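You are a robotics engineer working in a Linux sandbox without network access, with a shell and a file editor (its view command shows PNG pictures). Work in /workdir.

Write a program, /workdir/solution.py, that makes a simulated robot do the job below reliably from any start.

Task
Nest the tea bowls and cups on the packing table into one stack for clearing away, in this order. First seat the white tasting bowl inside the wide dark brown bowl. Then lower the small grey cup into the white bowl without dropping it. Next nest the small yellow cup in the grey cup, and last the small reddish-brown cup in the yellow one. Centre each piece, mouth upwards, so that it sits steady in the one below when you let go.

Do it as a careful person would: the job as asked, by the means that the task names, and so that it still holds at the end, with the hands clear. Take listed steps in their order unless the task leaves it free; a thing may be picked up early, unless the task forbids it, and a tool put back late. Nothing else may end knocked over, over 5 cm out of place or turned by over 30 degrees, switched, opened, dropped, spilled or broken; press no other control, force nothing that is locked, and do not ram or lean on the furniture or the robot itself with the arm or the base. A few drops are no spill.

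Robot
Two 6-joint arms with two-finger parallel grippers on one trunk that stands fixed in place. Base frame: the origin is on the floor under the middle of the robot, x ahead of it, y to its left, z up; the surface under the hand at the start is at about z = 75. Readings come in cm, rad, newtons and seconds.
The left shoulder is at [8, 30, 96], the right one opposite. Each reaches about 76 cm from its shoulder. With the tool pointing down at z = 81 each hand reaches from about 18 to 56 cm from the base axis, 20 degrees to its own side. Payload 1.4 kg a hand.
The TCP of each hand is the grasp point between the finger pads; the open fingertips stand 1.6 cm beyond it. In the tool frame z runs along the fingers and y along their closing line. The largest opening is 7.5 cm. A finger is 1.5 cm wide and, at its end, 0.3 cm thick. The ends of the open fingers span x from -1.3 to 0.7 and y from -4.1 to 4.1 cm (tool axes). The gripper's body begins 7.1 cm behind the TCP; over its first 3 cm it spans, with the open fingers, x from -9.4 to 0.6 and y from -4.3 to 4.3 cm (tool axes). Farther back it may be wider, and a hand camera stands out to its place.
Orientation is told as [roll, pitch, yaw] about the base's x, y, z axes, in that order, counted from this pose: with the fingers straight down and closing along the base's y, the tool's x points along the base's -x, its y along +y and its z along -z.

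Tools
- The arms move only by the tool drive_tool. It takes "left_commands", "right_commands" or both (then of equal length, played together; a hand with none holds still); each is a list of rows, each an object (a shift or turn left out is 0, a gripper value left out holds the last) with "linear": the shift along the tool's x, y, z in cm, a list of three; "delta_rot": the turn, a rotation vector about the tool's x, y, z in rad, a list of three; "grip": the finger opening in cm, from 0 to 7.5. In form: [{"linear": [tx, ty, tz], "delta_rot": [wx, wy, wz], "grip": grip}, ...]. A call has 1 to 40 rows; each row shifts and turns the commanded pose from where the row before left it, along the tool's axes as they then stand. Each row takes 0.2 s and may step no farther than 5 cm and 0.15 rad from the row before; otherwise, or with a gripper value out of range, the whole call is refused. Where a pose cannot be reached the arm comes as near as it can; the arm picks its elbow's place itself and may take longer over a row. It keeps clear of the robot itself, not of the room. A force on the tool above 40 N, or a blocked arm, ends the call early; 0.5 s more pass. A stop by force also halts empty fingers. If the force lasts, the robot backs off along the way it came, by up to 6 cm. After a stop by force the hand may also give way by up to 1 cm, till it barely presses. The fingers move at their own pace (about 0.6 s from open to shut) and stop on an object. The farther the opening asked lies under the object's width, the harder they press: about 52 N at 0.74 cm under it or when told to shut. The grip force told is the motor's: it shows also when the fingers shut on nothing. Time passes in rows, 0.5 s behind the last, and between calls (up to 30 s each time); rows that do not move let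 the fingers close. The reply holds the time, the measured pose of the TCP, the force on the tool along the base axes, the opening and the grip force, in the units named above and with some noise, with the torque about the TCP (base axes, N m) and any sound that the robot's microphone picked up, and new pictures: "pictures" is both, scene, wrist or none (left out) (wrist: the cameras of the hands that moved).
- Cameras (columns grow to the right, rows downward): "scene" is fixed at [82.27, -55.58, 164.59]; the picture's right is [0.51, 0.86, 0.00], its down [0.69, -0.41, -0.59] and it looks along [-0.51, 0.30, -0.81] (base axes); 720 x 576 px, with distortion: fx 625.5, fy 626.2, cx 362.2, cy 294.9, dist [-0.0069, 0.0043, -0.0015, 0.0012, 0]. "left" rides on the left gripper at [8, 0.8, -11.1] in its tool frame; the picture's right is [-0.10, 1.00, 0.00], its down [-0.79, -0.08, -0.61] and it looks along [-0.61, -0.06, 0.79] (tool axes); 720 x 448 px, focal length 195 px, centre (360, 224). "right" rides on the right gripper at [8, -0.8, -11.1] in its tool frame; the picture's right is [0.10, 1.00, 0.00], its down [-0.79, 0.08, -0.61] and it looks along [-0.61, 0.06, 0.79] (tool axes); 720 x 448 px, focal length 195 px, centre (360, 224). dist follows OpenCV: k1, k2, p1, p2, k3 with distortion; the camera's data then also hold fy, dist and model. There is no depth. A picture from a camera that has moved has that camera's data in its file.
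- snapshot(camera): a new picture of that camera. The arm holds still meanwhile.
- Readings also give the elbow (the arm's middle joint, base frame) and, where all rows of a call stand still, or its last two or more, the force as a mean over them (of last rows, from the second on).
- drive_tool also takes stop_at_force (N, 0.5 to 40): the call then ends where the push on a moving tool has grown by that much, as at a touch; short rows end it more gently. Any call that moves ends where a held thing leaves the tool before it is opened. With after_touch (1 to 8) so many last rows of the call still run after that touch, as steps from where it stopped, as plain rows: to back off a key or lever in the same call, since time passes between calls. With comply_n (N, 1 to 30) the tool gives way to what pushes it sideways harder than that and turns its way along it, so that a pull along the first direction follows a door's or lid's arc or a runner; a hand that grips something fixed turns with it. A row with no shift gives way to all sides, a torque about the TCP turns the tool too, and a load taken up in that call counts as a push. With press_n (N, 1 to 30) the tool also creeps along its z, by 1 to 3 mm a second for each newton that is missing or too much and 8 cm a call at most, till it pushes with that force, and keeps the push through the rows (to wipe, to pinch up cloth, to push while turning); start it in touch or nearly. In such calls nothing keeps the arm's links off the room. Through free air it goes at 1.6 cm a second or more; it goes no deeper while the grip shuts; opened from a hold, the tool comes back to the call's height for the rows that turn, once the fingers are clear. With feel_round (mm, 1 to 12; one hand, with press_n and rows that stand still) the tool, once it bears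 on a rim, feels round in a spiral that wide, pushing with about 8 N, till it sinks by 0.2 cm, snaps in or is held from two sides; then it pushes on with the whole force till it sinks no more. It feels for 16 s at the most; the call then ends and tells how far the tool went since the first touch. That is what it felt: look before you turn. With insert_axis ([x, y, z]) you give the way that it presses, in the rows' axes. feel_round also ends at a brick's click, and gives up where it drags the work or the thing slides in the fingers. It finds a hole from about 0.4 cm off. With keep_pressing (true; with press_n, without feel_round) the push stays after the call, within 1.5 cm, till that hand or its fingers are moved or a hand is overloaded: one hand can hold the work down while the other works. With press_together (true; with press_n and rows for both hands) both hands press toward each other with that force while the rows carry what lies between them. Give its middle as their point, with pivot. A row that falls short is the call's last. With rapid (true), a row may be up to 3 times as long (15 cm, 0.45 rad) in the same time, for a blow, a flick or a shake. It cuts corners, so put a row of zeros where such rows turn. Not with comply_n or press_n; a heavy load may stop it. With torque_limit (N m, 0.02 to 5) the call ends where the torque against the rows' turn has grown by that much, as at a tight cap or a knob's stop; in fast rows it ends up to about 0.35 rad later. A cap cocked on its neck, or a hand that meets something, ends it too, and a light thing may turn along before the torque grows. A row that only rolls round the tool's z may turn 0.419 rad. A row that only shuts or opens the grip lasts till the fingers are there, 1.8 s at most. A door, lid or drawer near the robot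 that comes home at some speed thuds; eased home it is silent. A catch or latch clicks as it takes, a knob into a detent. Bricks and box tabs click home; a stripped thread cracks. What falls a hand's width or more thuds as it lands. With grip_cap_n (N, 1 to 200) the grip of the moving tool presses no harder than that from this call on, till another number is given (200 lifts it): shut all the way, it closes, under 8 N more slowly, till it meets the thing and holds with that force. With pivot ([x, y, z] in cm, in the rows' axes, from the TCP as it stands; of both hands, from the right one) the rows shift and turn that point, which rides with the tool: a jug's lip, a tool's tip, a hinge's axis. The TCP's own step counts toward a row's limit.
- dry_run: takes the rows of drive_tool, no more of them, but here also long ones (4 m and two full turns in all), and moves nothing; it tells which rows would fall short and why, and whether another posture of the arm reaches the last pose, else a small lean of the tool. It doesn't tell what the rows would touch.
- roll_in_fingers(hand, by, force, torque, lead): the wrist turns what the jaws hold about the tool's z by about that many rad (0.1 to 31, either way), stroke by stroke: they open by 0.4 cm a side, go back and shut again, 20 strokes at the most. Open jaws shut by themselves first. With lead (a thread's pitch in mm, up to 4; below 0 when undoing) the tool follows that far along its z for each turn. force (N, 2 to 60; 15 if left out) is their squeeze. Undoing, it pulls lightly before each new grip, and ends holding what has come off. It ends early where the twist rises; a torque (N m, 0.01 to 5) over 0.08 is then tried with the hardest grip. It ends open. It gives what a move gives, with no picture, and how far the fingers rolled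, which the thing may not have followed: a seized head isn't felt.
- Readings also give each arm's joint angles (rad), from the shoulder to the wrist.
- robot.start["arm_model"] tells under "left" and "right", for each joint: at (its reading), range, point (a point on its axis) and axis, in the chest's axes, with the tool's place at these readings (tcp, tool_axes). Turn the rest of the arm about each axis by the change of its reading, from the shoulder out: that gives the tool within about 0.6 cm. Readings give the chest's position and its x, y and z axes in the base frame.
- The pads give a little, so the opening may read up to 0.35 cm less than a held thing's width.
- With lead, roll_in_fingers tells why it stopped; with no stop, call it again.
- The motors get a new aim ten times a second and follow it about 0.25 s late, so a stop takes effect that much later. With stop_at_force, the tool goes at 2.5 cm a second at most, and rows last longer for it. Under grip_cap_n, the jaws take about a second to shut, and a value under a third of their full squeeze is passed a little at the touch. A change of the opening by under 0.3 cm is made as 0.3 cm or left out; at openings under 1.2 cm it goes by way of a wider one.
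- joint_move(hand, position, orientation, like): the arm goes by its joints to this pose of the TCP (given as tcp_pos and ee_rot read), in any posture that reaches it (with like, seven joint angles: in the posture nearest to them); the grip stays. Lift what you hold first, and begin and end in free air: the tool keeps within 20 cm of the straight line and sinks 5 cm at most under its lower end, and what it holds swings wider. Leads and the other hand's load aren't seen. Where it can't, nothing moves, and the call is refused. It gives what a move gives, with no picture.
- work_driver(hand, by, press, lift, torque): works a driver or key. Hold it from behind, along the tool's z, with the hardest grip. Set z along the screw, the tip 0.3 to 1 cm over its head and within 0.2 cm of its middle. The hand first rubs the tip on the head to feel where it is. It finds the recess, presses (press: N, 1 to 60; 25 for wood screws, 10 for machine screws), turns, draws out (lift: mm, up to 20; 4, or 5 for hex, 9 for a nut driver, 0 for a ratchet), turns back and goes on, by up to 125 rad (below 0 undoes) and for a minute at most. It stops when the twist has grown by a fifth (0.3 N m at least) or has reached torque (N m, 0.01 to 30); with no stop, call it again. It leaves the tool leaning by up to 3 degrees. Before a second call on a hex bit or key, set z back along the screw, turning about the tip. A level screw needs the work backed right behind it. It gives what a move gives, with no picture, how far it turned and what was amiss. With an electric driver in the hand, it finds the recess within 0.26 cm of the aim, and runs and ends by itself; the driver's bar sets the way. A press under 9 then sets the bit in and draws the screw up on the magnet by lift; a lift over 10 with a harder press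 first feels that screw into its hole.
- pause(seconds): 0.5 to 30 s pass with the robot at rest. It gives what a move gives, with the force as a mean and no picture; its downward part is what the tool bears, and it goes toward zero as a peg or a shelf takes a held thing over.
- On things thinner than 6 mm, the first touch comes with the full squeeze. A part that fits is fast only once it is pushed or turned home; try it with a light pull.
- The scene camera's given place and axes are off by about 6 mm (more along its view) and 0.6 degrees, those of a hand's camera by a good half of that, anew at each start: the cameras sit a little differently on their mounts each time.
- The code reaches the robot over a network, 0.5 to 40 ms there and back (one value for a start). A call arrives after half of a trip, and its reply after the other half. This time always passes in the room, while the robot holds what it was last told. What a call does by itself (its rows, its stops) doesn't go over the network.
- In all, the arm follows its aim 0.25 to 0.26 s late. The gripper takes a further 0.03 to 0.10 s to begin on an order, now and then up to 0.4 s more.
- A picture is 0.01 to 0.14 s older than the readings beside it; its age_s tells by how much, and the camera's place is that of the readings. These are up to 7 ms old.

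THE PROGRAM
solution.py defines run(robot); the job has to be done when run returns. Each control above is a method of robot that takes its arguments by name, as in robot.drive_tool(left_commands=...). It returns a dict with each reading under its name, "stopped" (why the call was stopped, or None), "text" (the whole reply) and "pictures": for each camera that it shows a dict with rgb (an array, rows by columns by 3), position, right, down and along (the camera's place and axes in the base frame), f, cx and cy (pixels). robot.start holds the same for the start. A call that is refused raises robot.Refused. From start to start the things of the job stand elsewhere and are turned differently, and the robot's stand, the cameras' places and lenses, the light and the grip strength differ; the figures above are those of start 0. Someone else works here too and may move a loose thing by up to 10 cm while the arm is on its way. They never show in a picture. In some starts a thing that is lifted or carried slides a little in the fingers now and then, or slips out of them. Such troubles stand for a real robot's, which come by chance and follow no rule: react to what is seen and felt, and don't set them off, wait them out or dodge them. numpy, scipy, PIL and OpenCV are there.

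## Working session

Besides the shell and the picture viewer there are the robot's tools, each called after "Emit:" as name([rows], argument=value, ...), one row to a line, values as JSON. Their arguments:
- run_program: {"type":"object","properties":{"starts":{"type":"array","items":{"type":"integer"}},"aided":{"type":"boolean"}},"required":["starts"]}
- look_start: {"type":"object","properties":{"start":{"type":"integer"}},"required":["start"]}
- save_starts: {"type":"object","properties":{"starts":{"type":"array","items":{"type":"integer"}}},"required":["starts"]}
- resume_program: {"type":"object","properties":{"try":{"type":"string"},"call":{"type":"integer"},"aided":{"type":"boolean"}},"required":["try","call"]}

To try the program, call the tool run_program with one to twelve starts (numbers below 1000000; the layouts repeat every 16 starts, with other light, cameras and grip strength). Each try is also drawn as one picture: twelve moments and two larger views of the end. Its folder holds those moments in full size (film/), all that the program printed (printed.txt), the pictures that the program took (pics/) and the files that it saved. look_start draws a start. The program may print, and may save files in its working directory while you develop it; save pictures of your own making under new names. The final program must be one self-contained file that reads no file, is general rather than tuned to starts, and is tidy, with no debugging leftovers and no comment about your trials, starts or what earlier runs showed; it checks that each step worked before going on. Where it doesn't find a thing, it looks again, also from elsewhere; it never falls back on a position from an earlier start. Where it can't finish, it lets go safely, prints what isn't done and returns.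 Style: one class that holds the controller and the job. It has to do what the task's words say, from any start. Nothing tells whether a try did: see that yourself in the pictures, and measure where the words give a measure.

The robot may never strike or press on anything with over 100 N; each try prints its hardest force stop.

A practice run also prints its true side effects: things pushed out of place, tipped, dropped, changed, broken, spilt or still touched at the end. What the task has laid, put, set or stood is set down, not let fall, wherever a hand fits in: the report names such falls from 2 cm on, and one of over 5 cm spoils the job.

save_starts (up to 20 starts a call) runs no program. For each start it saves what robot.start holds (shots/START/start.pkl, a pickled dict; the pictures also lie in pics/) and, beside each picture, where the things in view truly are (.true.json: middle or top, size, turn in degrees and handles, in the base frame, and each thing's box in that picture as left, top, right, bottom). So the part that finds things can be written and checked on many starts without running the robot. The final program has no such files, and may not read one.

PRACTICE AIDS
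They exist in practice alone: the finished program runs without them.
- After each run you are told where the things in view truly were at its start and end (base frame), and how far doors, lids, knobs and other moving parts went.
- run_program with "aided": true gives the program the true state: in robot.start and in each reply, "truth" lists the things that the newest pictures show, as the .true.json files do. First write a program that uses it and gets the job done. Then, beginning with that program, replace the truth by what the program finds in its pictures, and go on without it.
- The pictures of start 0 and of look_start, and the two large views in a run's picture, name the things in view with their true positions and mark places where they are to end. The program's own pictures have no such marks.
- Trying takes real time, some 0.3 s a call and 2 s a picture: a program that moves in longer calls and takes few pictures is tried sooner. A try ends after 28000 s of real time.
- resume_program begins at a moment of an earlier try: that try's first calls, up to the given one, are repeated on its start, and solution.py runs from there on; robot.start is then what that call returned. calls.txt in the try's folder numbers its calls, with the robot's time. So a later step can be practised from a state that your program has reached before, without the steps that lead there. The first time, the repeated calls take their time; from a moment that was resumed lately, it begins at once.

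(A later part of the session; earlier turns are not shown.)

View /workdir/tmp/m0.png

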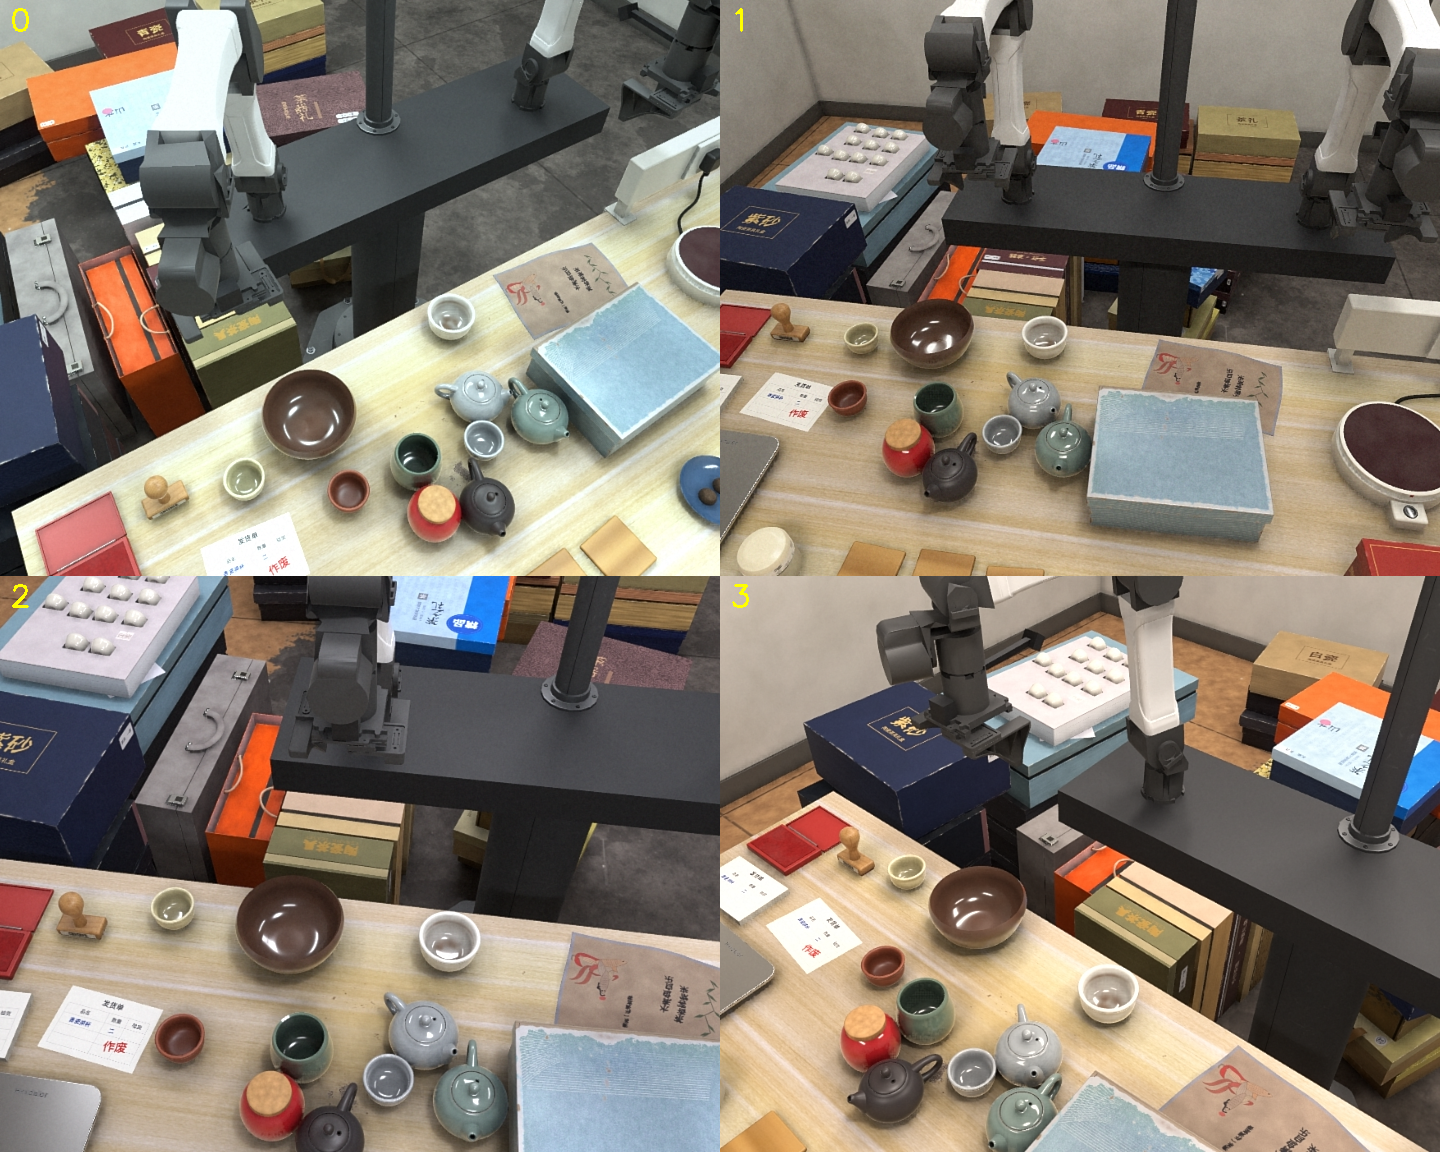

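View /workdir/tmp/m1.png

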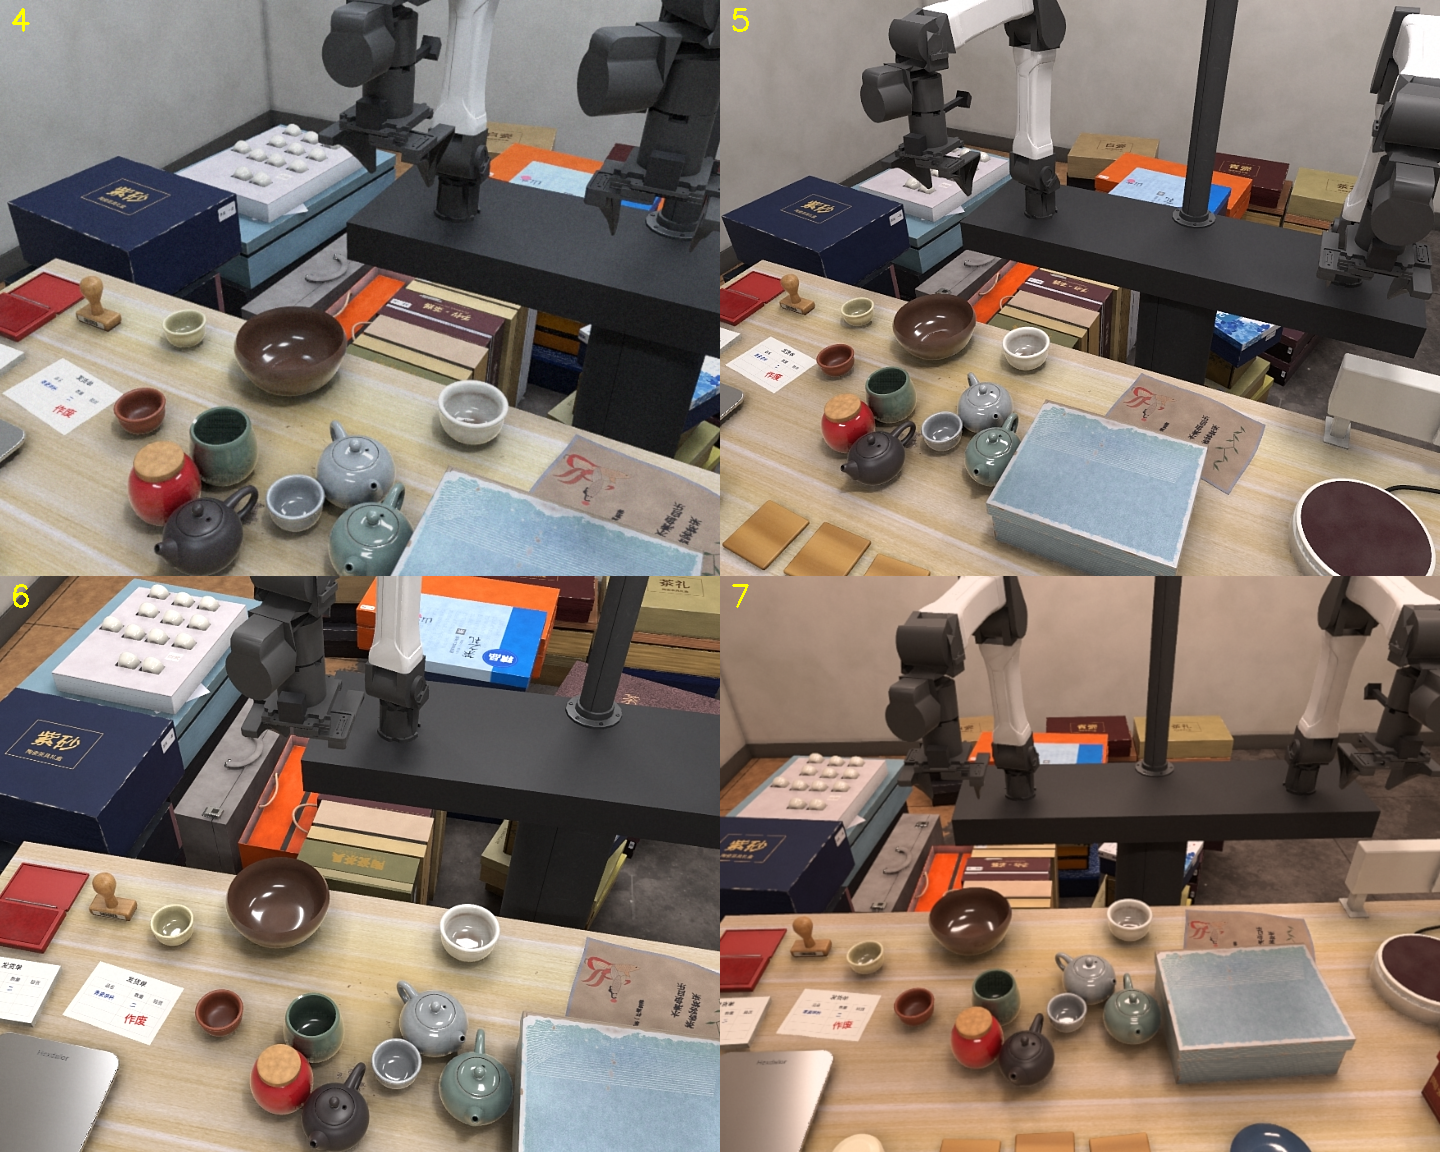

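View /workdir/tmp/m2.png

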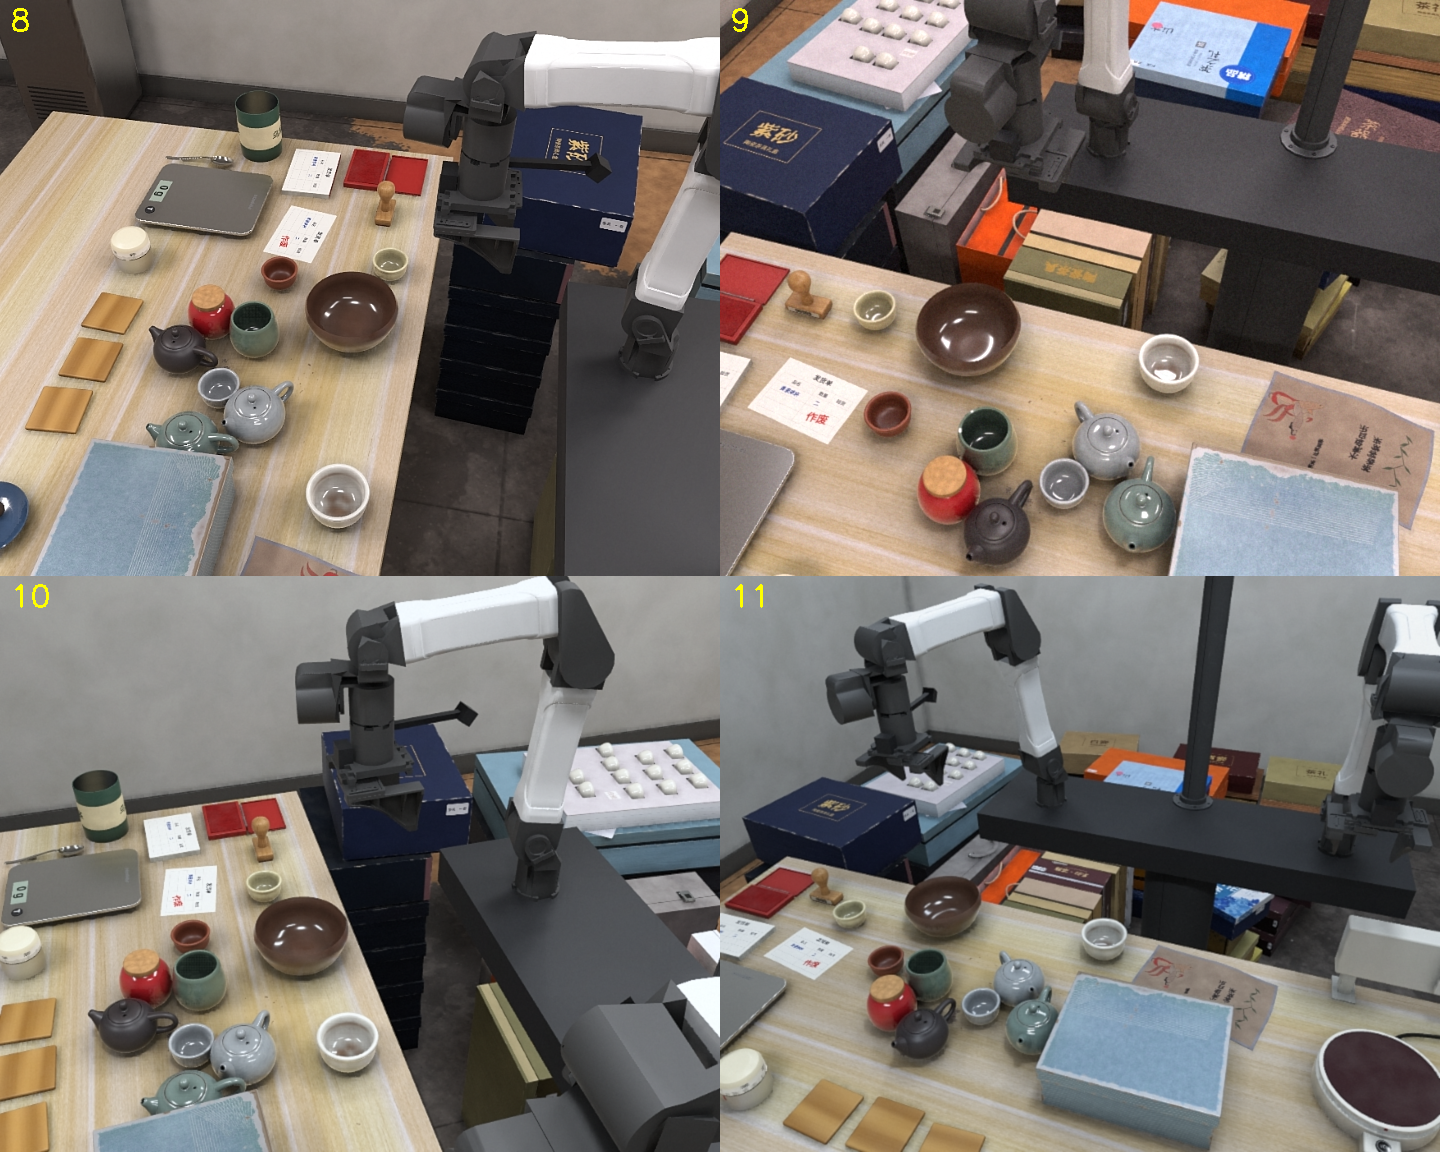

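View /workdir/tmp/m3.png

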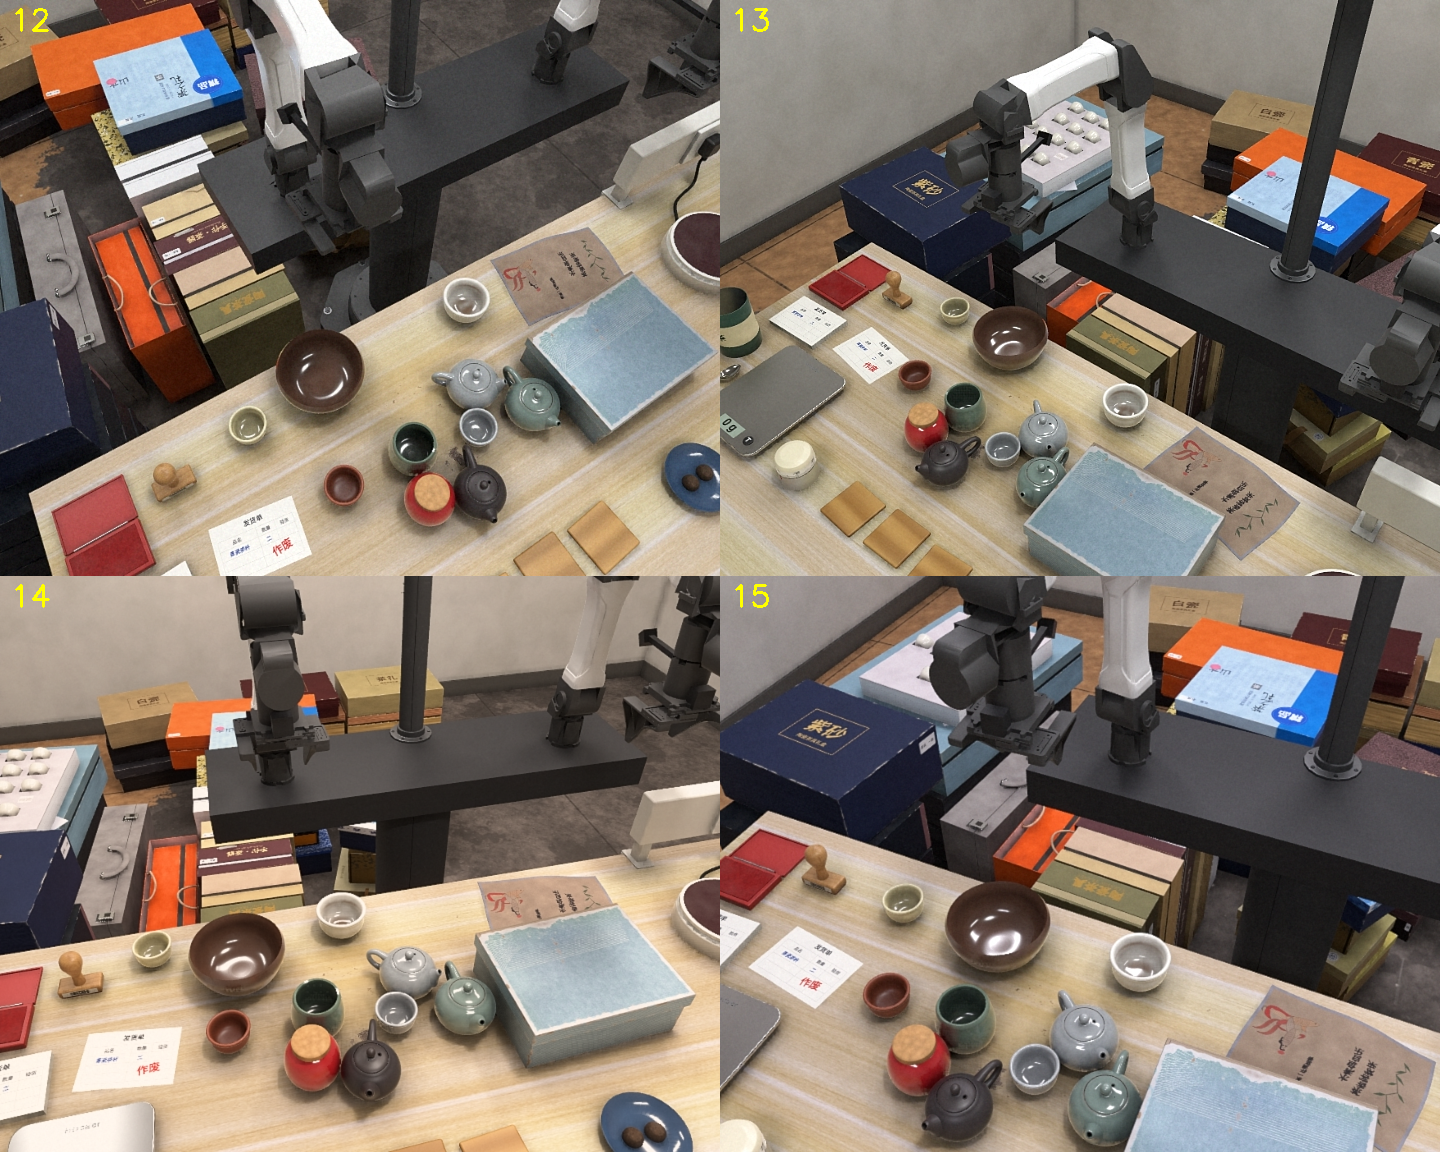

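```bash
cd /workdir; python3 -c "
import json,pickle
for i in range(20):
    t=json.load(open(f'shots/{i}/pics/000_scene.true.json'))['things']
    s=pickle.load(open(f'shots/{i}/start.pkl','rb'))
    print(i,[ (x['name'][:5],x['centre'],x.get('size')[::2]) for x in t if x['name'] in('tasting bowl','slop bowl','tea cup')])
    print('    ',s['right_tcp_pos'],s['right_ee_rot'],s['left_tcp_pos'],s['chest position'],s['pictures']['scene']['position'],s['pictures']['scene']['f'],s['pictures']['right']['f'], [x['centre'] for x in t if x['name']=='tea jar'])
names=set()
for i in range(20):
  for c in ('scene','left','right'):
    for x in json.load(open(f'shots/{i}/pics/000_{c}.true.json'))['things']: names.add(x['name'])
print(names)
"
python3 -c "
import cv2,json,numpy as np
rows=[]
for i in [0,4,6,9,11,15]:
    im=cv2.imread(f'shots/{i}/pics/000_scene.png')
    t=json.load(open(f'shots/{i}/pics/000_scene.true.json'))['things']
    r=[]
    for x in t:
        if x['name'] in('tasting bowl','slop bowl','tea cup'):
            b=x['box'];cx,cy=(b[0]+b[2])/2,(b[1]+b[3])/2;h=(b[2]-b[0])*.75
            s=2*h/260
            M=np.array([[s,0,cx-h],[0,s,cy-h]])
            r.append(cv2.warpAffine(im,M,(260,260),flags=cv2.INTER_CUBIC|cv2.WARP_INVERSE_MAP))
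    rows.append(np.hstack(r))
cv2.imwrite('tmp/z.png',np.vstack(rows))
"
```

```text
0 [('tasti', [38.2, -11.9, 77.3], [8.1, 4.7]), ('slop ', [42.4, -41.3, 78.1], [14.0, 6.2]), ('tea c', [58.8, -20.6, 76.7], [6.0, 3.4]), ('tea c', [45.8, -53.9, 76.7], [6.0, 3.4]), ('tea c', [55.1, -41.9, 76.7], [6.0, 3.4])]
     [30.34, -47.53, 100.37] [-0.011, 0.002, -0.005] [30.56, 29.99, 100.3] [0.0, -0.0, 96.01] [ 82.27 -55.58 164.59] 625.5 194.6 [[56.7, -31.3, 78.3]]
1 [('tasti', [38.4, -18.1, 77.3], [8.1, 4.7]), ('slop ', [41.3, -37.4, 78.1], [14.0, 6.2]), ('tea c', [58.8, -20.6, 76.7], [6.0, 3.4]), ('tea c', [42.6, -50.4, 76.7], [6.0, 3.4]), ('tea c', [55.8, -46.8, 76.7], [6.0, 3.4])]
     [24.89, -30.42, 100.26] [0.005, -0.004, 0.009] [30.63, 30.02, 100.29] [-0.02, -0.01, 96.01] [109.13  -1.21 151.31] 589.1 194.6 [[56.7, -31.3, 78.3]]
2 [('tasti', [39.0, -15.0, 77.3], [8.1, 4.7]), ('slop ', [40.0, -36.0, 78.1], [14.0, 6.2]), ('tea c', [58.8, -20.6, 76.7], [6.0, 3.4]), ('tea c', [38.4, -52.8, 76.7], [6.0, 3.4]), ('tea c', [57.1, -46.3, 76.7], [6.0, 3.4])]
     [26.66, -28.98, 100.28] [0.005, 0.004, 0.0] [30.52, 30.04, 100.26] [0.02, 0.01, 96.0] [ 96.68 -18.78 165.22] 773.4 194.6 [[56.7, -31.3, 78.3]]
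3 [('tasti', [39.0, -15.0, 77.3], [8.1, 4.7]), ('slop ', [39.0, -39.3, 78.1], [14.0, 6.2]), ('tea c', [58.8, -20.6, 76.7], [6.0, 3.4]), ('tea c', [39.3, -55.1, 76.7], [6.0, 3.4]), ('tea c', [54.5, -42.5, 76.7], [6.0, 3.4])]
     [28.7, -43.3, 100.33] [0.004, -0.007, -0.005] [30.55, 30.11, 100.31] [0.0, -0.01, 96.0] [ 92.22  25.07 159.61] 773.4 194.6 [[56.7, -31.3, 78.3]]
4 [('tasti', [38.2, -14.4, 77.3], [8.1, 4.7]), ('slop ', [39.0, -38.8, 78.1], [14.0, 6.2]), ('tea c', [58.8, -25.6, 76.7], [6.0, 3.4]), ('tea c', [39.7, -55.8, 76.7], [6.0, 3.4]), ('tea c', [55.5, -49.5, 76.7], [6.0, 3.4])]
     [25.03, -30.28, 100.27] [0.005, 0.0, 0.009] [27.14, 0.1, 100.43] [0.01, -0.0, 95.99] [102.87   6.07 137.4 ] 752.3 194.6 [[56.7, -36.3, 78.3]]
5 [('tasti', [38.0, -17.4, 77.3], [8.1, 4.7]), ('slop ', [40.1, -34.2, 78.1], [14.0, 6.2]), ('tea c', [58.8, -20.6, 76.7], [6.0, 3.4]), ('tea c', [40.4, -51.3, 76.7], [6.0, 3.4]), ('tea c', [52.7, -45.7, 76.7], [6.0, 3.4])]
     [27.08, -36.71, 100.26] [0.007, 0.001, 0.009] [30.63, 30.13, 100.22] [0.0, -0.01, 96.0] [106.4   21.08 145.58] 603.2 194.6 [[56.7, -31.3, 78.3]]
6 [('tasti', [38.0, -14.4, 77.3], [8.1, 4.7]), ('slop ', [38.9, -40.9, 78.1], [14.0, 6.2]), ('tea c', [58.8, -20.6, 76.7], [6.0, 3.4]), ('tea c', [44.3, -54.7, 76.7], [6.0, 3.4]), ('tea c', [56.4, -43.7, 76.7], [6.0, 3.4])]
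     [26.64, -37.72, 100.29] [-0.005, 0.0, 0.009] [30.67, 29.8, 100.36] [-0.0, -0.0, 96.0] [103.01 -15.33 161.7 ] 773.4 194.6 [[56.7, -31.3, 78.3]]
7 [('tasti', [38.9, -9.4, 77.3], [8.1, 4.7]), ('slop ', [39.3, -37.2, 78.1], [14.0, 6.2]), ('tea c', [58.8, -20.6, 76.7], [6.0, 3.4]), ('tea c', [46.0, -54.1, 76.7], [6.0, 3.4]), ('tea c', [57.0, -43.7, 76.7], [6.0, 3.4])]
     [31.06, -38.28, 100.35] [0.005, -0.004, 0.009] [30.56, 30.2, 100.34] [0.0, -0.0, 96.0] [116.57 -19.31 145.57] 582.5 194.6 [[56.7, -31.3, 78.3]]
8 [('tasti', [43.4, -6.6, 77.3], [8.1, 4.7]), ('slop ', [47.7, -37.1, 78.1], [14.0, 6.2]), ('tea c', [63.8, -20.6, 76.7], [6.0, 3.4]), ('tea c', [43.8, -50.5, 76.7], [6.0, 3.4]), ('tea c', [61.3, -44.9, 76.7], [6.0, 3.4])]
     [26.57, -33.96, 100.28] [0.005, -0.003, 0.011] [30.76, 30.03, 100.34] [-0.02, 0.01, 96.01] [ 31.53  40.14 166.77] 769.3 194.6 [[61.7, -31.3, 78.3]]
9 [('tasti', [38.4, -12.4, 77.3], [8.1, 4.7]), ('slop ', [41.6, -39.7, 78.1], [14.0, 6.2]), ('tea c', [58.8, -20.6, 76.7], [6.0, 3.4]), ('tea c', [41.0, -54.5, 76.7], [6.0, 3.4]), ('tea c', [56.2, -45.1, 76.7], [6.0, 3.4])]
     [29.43, -33.45, 100.33] [0.007, -0.005, 0.01] [30.55, 29.99, 100.35] [0.03, -0.0, 96.01] [100.17  -7.28 163.75] 773.4 194.6 [[56.7, -31.3, 78.3]]
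10 [('tasti', [39.0, -15.0, 77.3], [8.1, 4.7]), ('slop ', [40.7, -36.3, 78.1], [14.0, 6.2]), ('tea c', [58.8, -20.6, 76.7], [6.0, 3.4]), ('tea c', [43.8, -52.3, 76.7], [6.0, 3.4]), ('tea c', [56.9, -42.4, 76.7], [6.0, 3.4])]
     [25.48, -35.29, 100.31] [-0.005, -0.002, 0.009] [30.56, 30.04, 100.23] [-0.01, -0.0, 96.01] [ 55.29  51.44 157.32] 773.4 194.6 [[56.7, -31.3, 78.3]]
11 [('tasti', [38.0, -7.1, 77.3], [8.1, 4.7]), ('slop ', [40.1, -38.3, 78.1], [14.0, 6.2]), ('tea c', [58.8, -20.6, 76.7], [6.0, 3.4]), ('tea c', [46.4, -55.3, 76.7], [6.0, 3.4]), ('tea c', [55.2, -40.8, 76.7], [6.0, 3.4])]
     [30.03, -45.87, 100.32] [0.002, -0.005, -0.003] [30.48, 30.27, 100.39] [-0.0, 0.0, 95.99] [112.    15.48 145.38] 569.7 194.6 [[56.7, -31.3, 78.3]]
12 [('tasti', [39.2, -13.9, 77.3], [8.1, 4.7]), ('slop ', [38.6, -42.5, 78.1], [14.0, 6.2]), ('tea c', [58.8, -25.6, 76.7], [6.0, 3.4]), ('tea c', [40.1, -56.4, 76.7], [6.0, 3.4]), ('tea c', [55.9, -48.1, 76.7], [6.0, 3.4])]
     [25.9, -32.99, 100.31] [0.002, -0.012, 0.007] [30.52, 30.21, 100.33] [-0.0, 0.02, 96.0] [ 77.01 -57.04 168.09] 594.1 194.6 [[56.7, -36.3, 78.3]]
13 [('tasti', [38.9, -9.6, 77.3], [8.1, 4.7]), ('slop ', [39.1, -36.1, 78.1], [14.0, 6.2]), ('tea c', [58.8, -20.6, 76.7], [6.0, 3.4]), ('tea c', [38.6, -51.4, 76.7], [6.0, 3.4]), ('tea c', [55.9, -44.7, 76.7], [6.0, 3.4])]
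     [30.38, -39.26, 100.33] [0.0, -0.005, -0.002] [30.59, 29.9, 100.39] [-0.02, 0.0, 96.0] [114.85  37.63 181.01] 773.4 194.6 [[56.7, -31.3, 78.3]]
14 [('tasti', [38.6, -24.3, 77.3], [8.1, 4.7]), ('slop ', [44.2, -41.3, 78.1], [14.0, 6.2]), ('tea c', [58.8, -20.6, 76.7], [6.0, 3.4]), ('tea c', [38.3, -54.3, 76.7], [6.0, 3.4]), ('tea c', [56.6, -43.7, 76.7], [6.0, 3.4])]
     [24.74, -30.47, 100.28] [0.005, 0.002, 0.011] [30.58, 30.07, 100.29] [0.01, -0.0, 95.99] [110.2  -36.63 148.57] 613.4 194.6 [[56.7, -31.3, 78.3]]
15 [('tasti', [39.0, -15.0, 77.3], [8.1, 4.7]), ('slop ', [41.9, -34.7, 78.1], [14.0, 6.2]), ('tea c', [58.8, -20.6, 76.7], [6.0, 3.4]), ('tea c', [42.1, -50.3, 76.7], [6.0, 3.4]), ('tea c', [56.9, -42.9, 76.7], [6.0, 3.4])]
     [28.93, -35.31, 100.35] [-0.007, -0.004, 0.01] [30.48, 30.13, 100.31] [-0.02, 0.0, 96.0] [101.56   4.93 158.1 ] 773.4 194.6 [[56.7, -31.3, 78.3]]
16 [('tasti', [38.2, -11.9, 77.3], [8.1, 4.7]), ('slop ', [42.4, -41.3, 78.1], [14.0, 6.2]), ('tea c', [58.8, -20.6, 76.7], [6.0, 3.4]), ('tea c', [45.8, -53.9, 76.7], [6.0, 3.4]), ('tea c', [55.1, -41.9, 76.7], [6.0, 3.4])]
     [29.95, -43.88, 100.38] [-0.005, -0.002, -0.005] [30.51, 29.88, 100.33] [0.0, -0.03, 95.99] [112.13 -35.98 146.74] 615.7 194.6 [[56.7, -31.3, 78.3]]
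17 [('tasti', [38.4, -18.1, 77.3], [8.1, 4.7]), ('slop ', [41.3, -37.4, 78.1], [14.0, 6.2]), ('tea c', [58.8, -20.6, 76.7], [6.0, 3.4]), ('tea c', [42.6, -50.4, 76.7], [6.0, 3.4]), ('tea c', [55.8, -46.8, 76.7], [6.0, 3.4])]
     [27.76, -38.17, 100.33] [-0.011, -0.005, 0.009] [30.63, 29.82, 100.28] [-0.01, 0.01, 96.0] [106.02 -31.94 152.32] 773.4 194.6 [[56.7, -31.3, 78.3]]
18 [('tasti', [39.0, -15.0, 77.3], [8.1, 4.7]), ('slop ', [40.0, -36.0, 78.1], [14.0, 6.2]), ('tea c', [58.8, -20.6, 76.7], [6.0, 3.4]), ('tea c', [38.4, -52.8, 76.7], [6.0, 3.4]), ('tea c', [57.1, -46.3, 76.7], [6.0, 3.4])]
     [26.39, -35.88, 100.28] [0.005, 0.002, 0.011] [30.4, 30.19, 100.23] [0.0, 0.01, 95.98] [ 65.19  36.48 166.4 ] 773.4 194.6 [[56.7, -31.3, 78.3]]
19 [('tasti', [39.0, -15.0, 77.3], [8.1, 4.7]), ('slop ', [39.0, -39.3, 78.1], [14.0, 6.2]), ('tea c', [58.8, -20.6, 76.7], [6.0, 3.4]), ('tea c', [39.3, -55.1, 76.7], [6.0, 3.4]), ('tea c', [54.5, -42.5, 76.7], [6.0, 3.4])]
     [26.99, -34.21, 100.29] [0.005, -0.003, 0.01] [30.55, 30.21, 100.29] [-0.0, -0.01, 95.99] [116.75 -34.34 142.08] 617.0 194.6 [[56.7, -31.3, 78.3]]
{'display turntable', 'tea caddy', 'old order slip', 'cork stopper', 'slop bowl', 'ink pad', 'display turntable plug', 'tea cup', 'worn gift box', 'worn gift box lid', 'turntable key', 'kettle base plug', 'ink pad lid', 'teapot', 'tea cloth', 'tasting bowl', 'tea jar', 'turntable plate', 'teapot lid', 'rubber stamp', 'display turntable cord'}
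```

View /workdir/tmp/z.png

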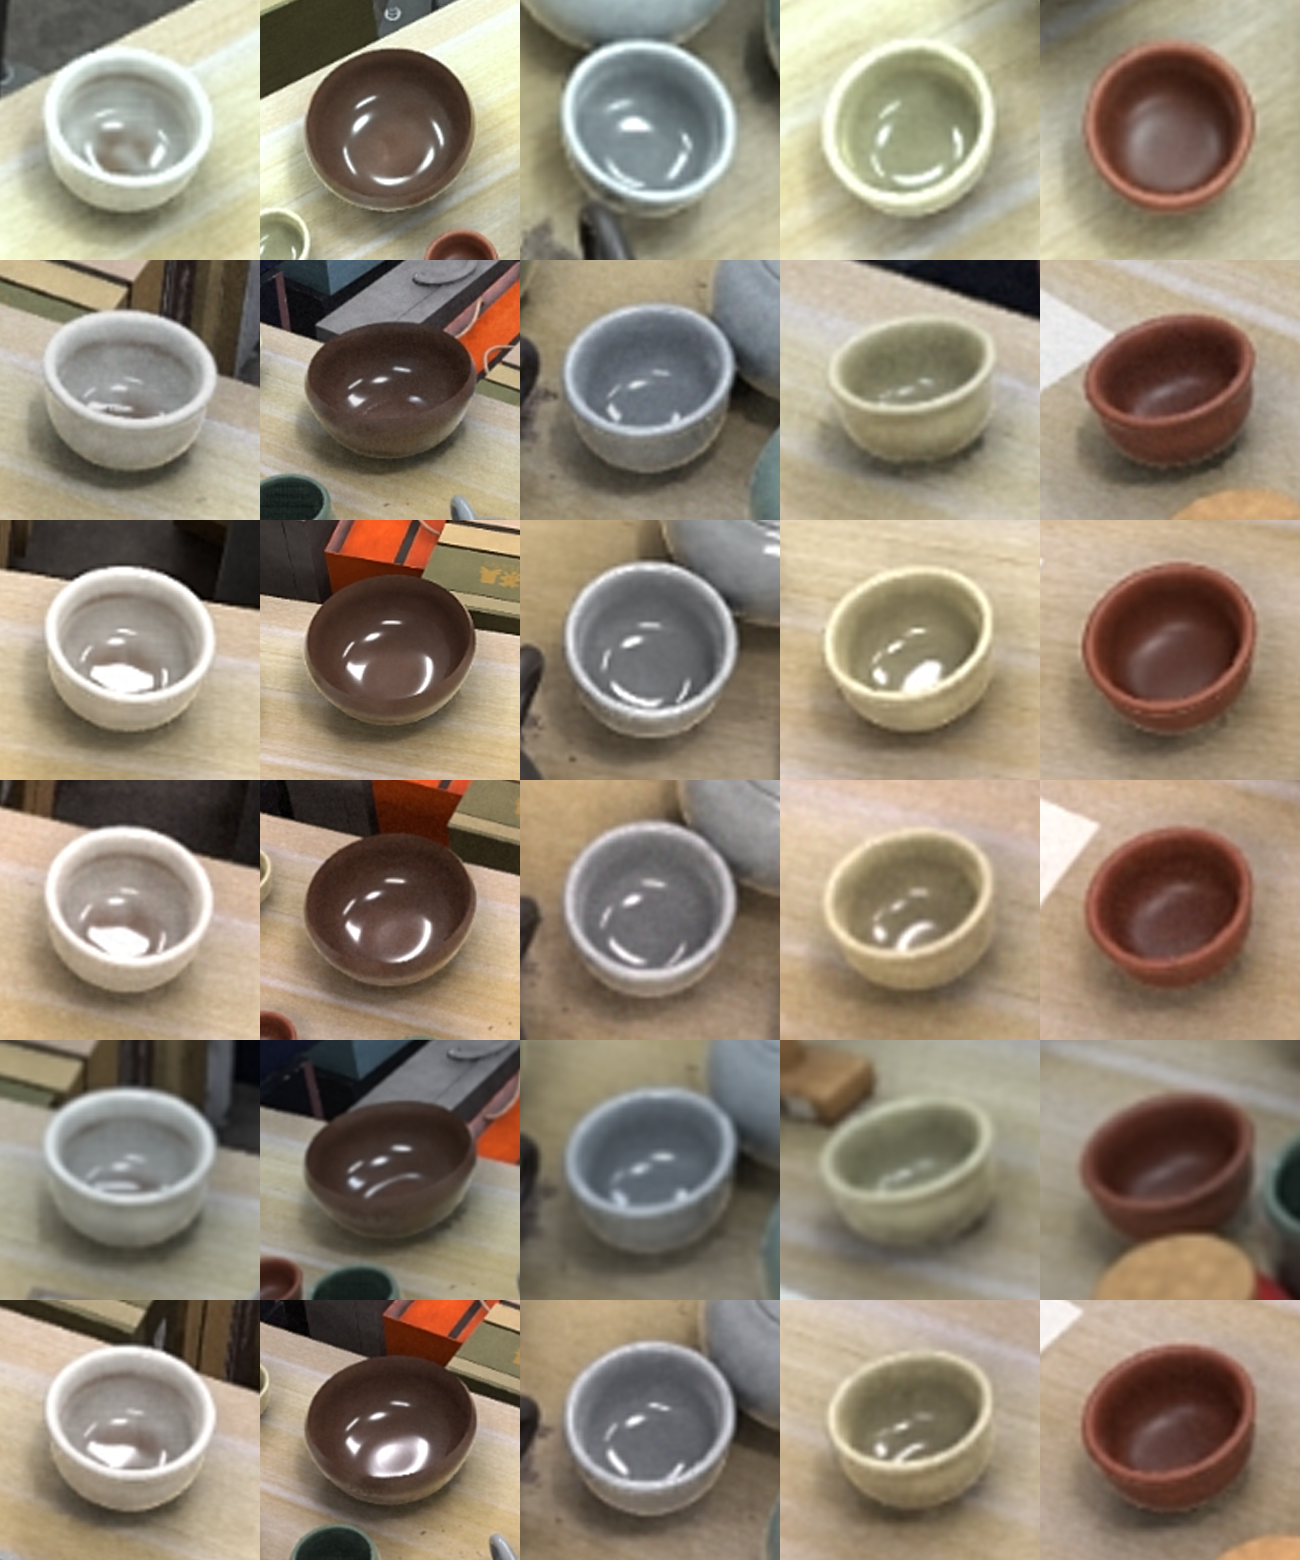

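```bash
cd /workdir; mkdir -p dev; cat > dev/kin.py <<'E'
import numpy as np, pickle
from scipy.spatial.transform import Rotation as Rot
R0=np.diag([-1.,1,-1])
class Arm:
    def __init__(s,m,chest=(0,0,96.)):
        s.at=np.array(m['at']);s.rng=np.array(m['range']);s.pt=np.array(m['point'])+chest;s.ax=np.array(m['axis'])
        s.tcp=np.array(m['tcp'])+chest;s.R=np.array(m['tool_axes']).T
        s.idx=[i for i in range(7) if np.linalg.norm(s.ax[i])>.5]
    def fk(s,q):
        R=np.eye(3);t=np.zeros(3);J=[]
        for i in s.idx:
            a=R@s.ax[i];p=R@s.pt[i]+t;J.append((a,p))
            Ri=Rot.from_rotvec(s.ax[i]*(q[i]-s.at[i])).as_matrix()
            t=t+R@(s.pt[i]-Ri@s.pt[i]);R=R@Ri
        p=R@s.tcp+t
        return p,R@s.R,np.array([np.r_[np.cross(a,p-o),a] for a,o in J]).T
    def ik(s,p,R,q=None):
        q=(s.at if q is None else q).copy()
        for _ in range(80):
            pp,RR,J=s.fk(q)
            e=np.r_[p-pp,20*Rot.from_matrix(R@RR.T).as_rotvec()];J[3:]*=20
            d=np.linalg.solve(J.T@J+1*np.eye(6),J.T@e)
            d*=min(1,.3/max(1e-9,abs(d).max()))
            q[s.idx]+=d;q=np.clip(q,s.rng[:,0],s.rng[:,1])
            if np.linalg.norm(e)<.01:break
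        return q,np.linalg.norm(e)
if __name__=='__main__':
    s=pickle.load(open('shots/0/start.pkl','rb'));A=Arm(s['arm_model']['right'])
    for yaw in (0,45,90,110,-45,-90,-110):
        out=[]
        for tilt in (0,5,10,15,20,25,30):
            R=Rot.from_euler('y',-tilt,degrees=True).as_matrix()@Rot.from_euler('z',yaw,degrees=True).as_matrix()@R0
            best=0;q=None
            for r in np.arange(40,70,.5):
                q,e=A.ik(np.array([6+r,-30,79.]),R,q)
                if e<.05 and q[3]>.45:best=r
            out.append(best)
        print(yaw,out)
E
python3 dev/kin.py; python3 -c "
import cv2,numpy as np
a=cv2.imread('shots/8/pics/000_scene.png')[30:300,380:650];b=cv2.imread('shots/10/pics/000_scene.png')[0:270,250:520];c=cv2.imread('shots/4/pics/000_scene.png')[0:270,450:720];d=cv2.imread('shots/11/pics/000_scene.png')[0:270,50:320]
r=lambda x:cv2.resize((255*(x/255.)**.6).astype('uint8'),None,fx=2.6,fy=2.6,interpolation=cv2.INTER_CUBIC)
cv2.imwrite('tmp/g.png',np.vstack([np.hstack([r(a),r(b)]),np.hstack([r(c),r(d)])]))"
python3 -c "
import json
for i in range(20):
  for c in ('scene','left','right'):
    for x in json.load(open(f'shots/{i}/pics/000_{c}.true.json'))['things']:
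        if x['name'] in ('teapot','teapot lid','tea caddy','worn gift box','worn gift box lid'): print(i,c,x)
" | head -12
```

```text
0 [np.float64(48.0), np.float64(50.5), np.float64(52.5), np.float64(54.5), np.float64(56.5), np.float64(59.0), np.float64(61.0)]
45 [np.float64(49.5), np.float64(51.5), np.float64(53.5), np.float64(55.5), np.float64(58.0), np.float64(60.0), np.float64(62.0)]
90 [np.float64(52.5), np.float64(54.5), np.float64(56.5), np.float64(59.0), np.float64(61.0), np.float64(63.0), np.float64(65.0)]
110 [np.float64(54.0), np.float64(56.0), np.float64(58.0), np.float64(60.5), np.float64(62.5), np.float64(64.5), np.float64(66.0)]
-45 [np.float64(49.5), np.float64(51.5), np.float64(53.5), np.float64(55.5), np.float64(58.0), np.float64(60.0), np.float64(62.0)]
-90 [np.float64(52.5), np.float64(54.5), np.float64(56.5), np.float64(59.0), np.float64(61.0), np.float64(63.0), np.float64(65.0)]
-110 [np.float64(54.0), np.float64(56.0), np.float64(58.0), np.float64(60.5), np.float64(62.5), np.float64(64.5), np.float64(66.0)]
1 scene {'name': 'teapot lid', 'centre': [52.5, -17.0, 81.0], 'size': [4.7, 4.7, 2.7], 'yaw': 122.0, 'tilt': 0, 'foot_top_z': [79.6, 82.3], 'box': [298, 380, 329, 404]}
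1 scene {'name': 'teapot', 'centre': [51.9, -17.7, 77.8], 'size': [12.1, 8.5, 5.6], 'yaw': 52.0, 'tilt': 0, 'foot_top_z': [75.0, 80.6], 'handles': [[48.5, -22.1, 78.4]], 'box': [286, 371, 342, 429]}
1 scene {'name': 'worn gift box lid', 'centre': [60.7, 5.3, 82.0], 'size': [23.5, 18.5, 2.4], 'yaw': 92.0, 'tilt': 0, 'foot_top_z': [80.8, 83.2], 'box': [366, 385, 554, 524]}
1 left {'name': 'teapot lid', 'centre': [52.5, -17.0, 81.0], 'size': [4.7, 4.7, 2.7], 'yaw': 122.0, 'tilt': 0, 'foot_top_z': [79.6, 82.3], 'box': [154, 256, 178, 271]}
1 left {'name': 'teapot', 'centre': [51.9, -17.7, 77.8], 'size': [12.1, 8.5, 5.6], 'yaw': 52.0, 'tilt': 0, 'foot_top_z': [75.0, 80.6], 'handles': [[48.5, -22.1, 78.4]], 'box': [135, 239, 197, 271]}
1 left {'name': 'worn gift box lid', 'centre': [60.7, 5.3, 82.0], 'size': [23.5, 18.5, 2.4], 'yaw': 92.0, 'tilt': 0, 'foot_top_z': [80.8, 83.2], 'box': [199, 254, 327, 306]}
1 right {'name': 'teapot lid', 'centre': [52.5, -17.0, 81.0], 'size': [4.7, 4.7, 2.7], 'yaw': 122.0, 'tilt': 0, 'foot_top_z': [79.6, 82.3], 'box': [383, 269, 403, 283]}
1 right {'name': 'teapot', 'centre': [51.9, -17.7, 77.8], 'size': [12.1, 8.5, 5.6], 'yaw': 52.0, 'tilt': 0, 'foot_top_z': [75.0, 80.6], 'handles': [[48.5, -22.1, 78.4]], 'box': [374, 251, 405, 285]}
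1 right {'name': 'worn gift box lid', 'centre': [60.7, 5.3, 82.0], 'size': [23.5, 18.5, 2.4], 'yaw': 92.0, 'tilt': 0, 'foot_top_z': [80.8, 83.2], 'box': [476, 284, 529, 332]}
2 scene {'name': 'teapot lid', 'centre': [52.5, -17.0, 81.0], 'size': [4.7, 4.7, 2.7], 'yaw': 122.0, 'tilt': 0, 'foot_top_z': [79.6, 82.3], 'box': [405, 430, 445, 467]}
2 scene {'name': 'teapot', 'centre': [51.9, -17.7, 77.8], 'size': [12.1, 8.5, 5.6], 'yaw': 52.0, 'tilt': 0, 'foot_top_z': [75.0, 80.6], 'handles': [[48.5, -22.1, 78.4]], 'box': [384, 416, 459, 493]}
2 scene {'name': 'worn gift box lid', 'centre': [60.7, 5.3, 82.0], 'size': [23.5, 18.5, 2.4], 'yaw': 92.0, 'tilt': 0, 'foot_top_z': [80.8, 83.2], 'box': [512, 444, 730, 590]}Traceback (most recent call last):
  File "<string>", line 6, in <module>
    if x['name'] in ('teapot','teapot lid','tea caddy','worn gift box','worn gift box lid'): print(i,c,x)
                                                                                             ~~~~~^^^^^^^
BrokenPipeError: [Errno 32] Broken pipe
```

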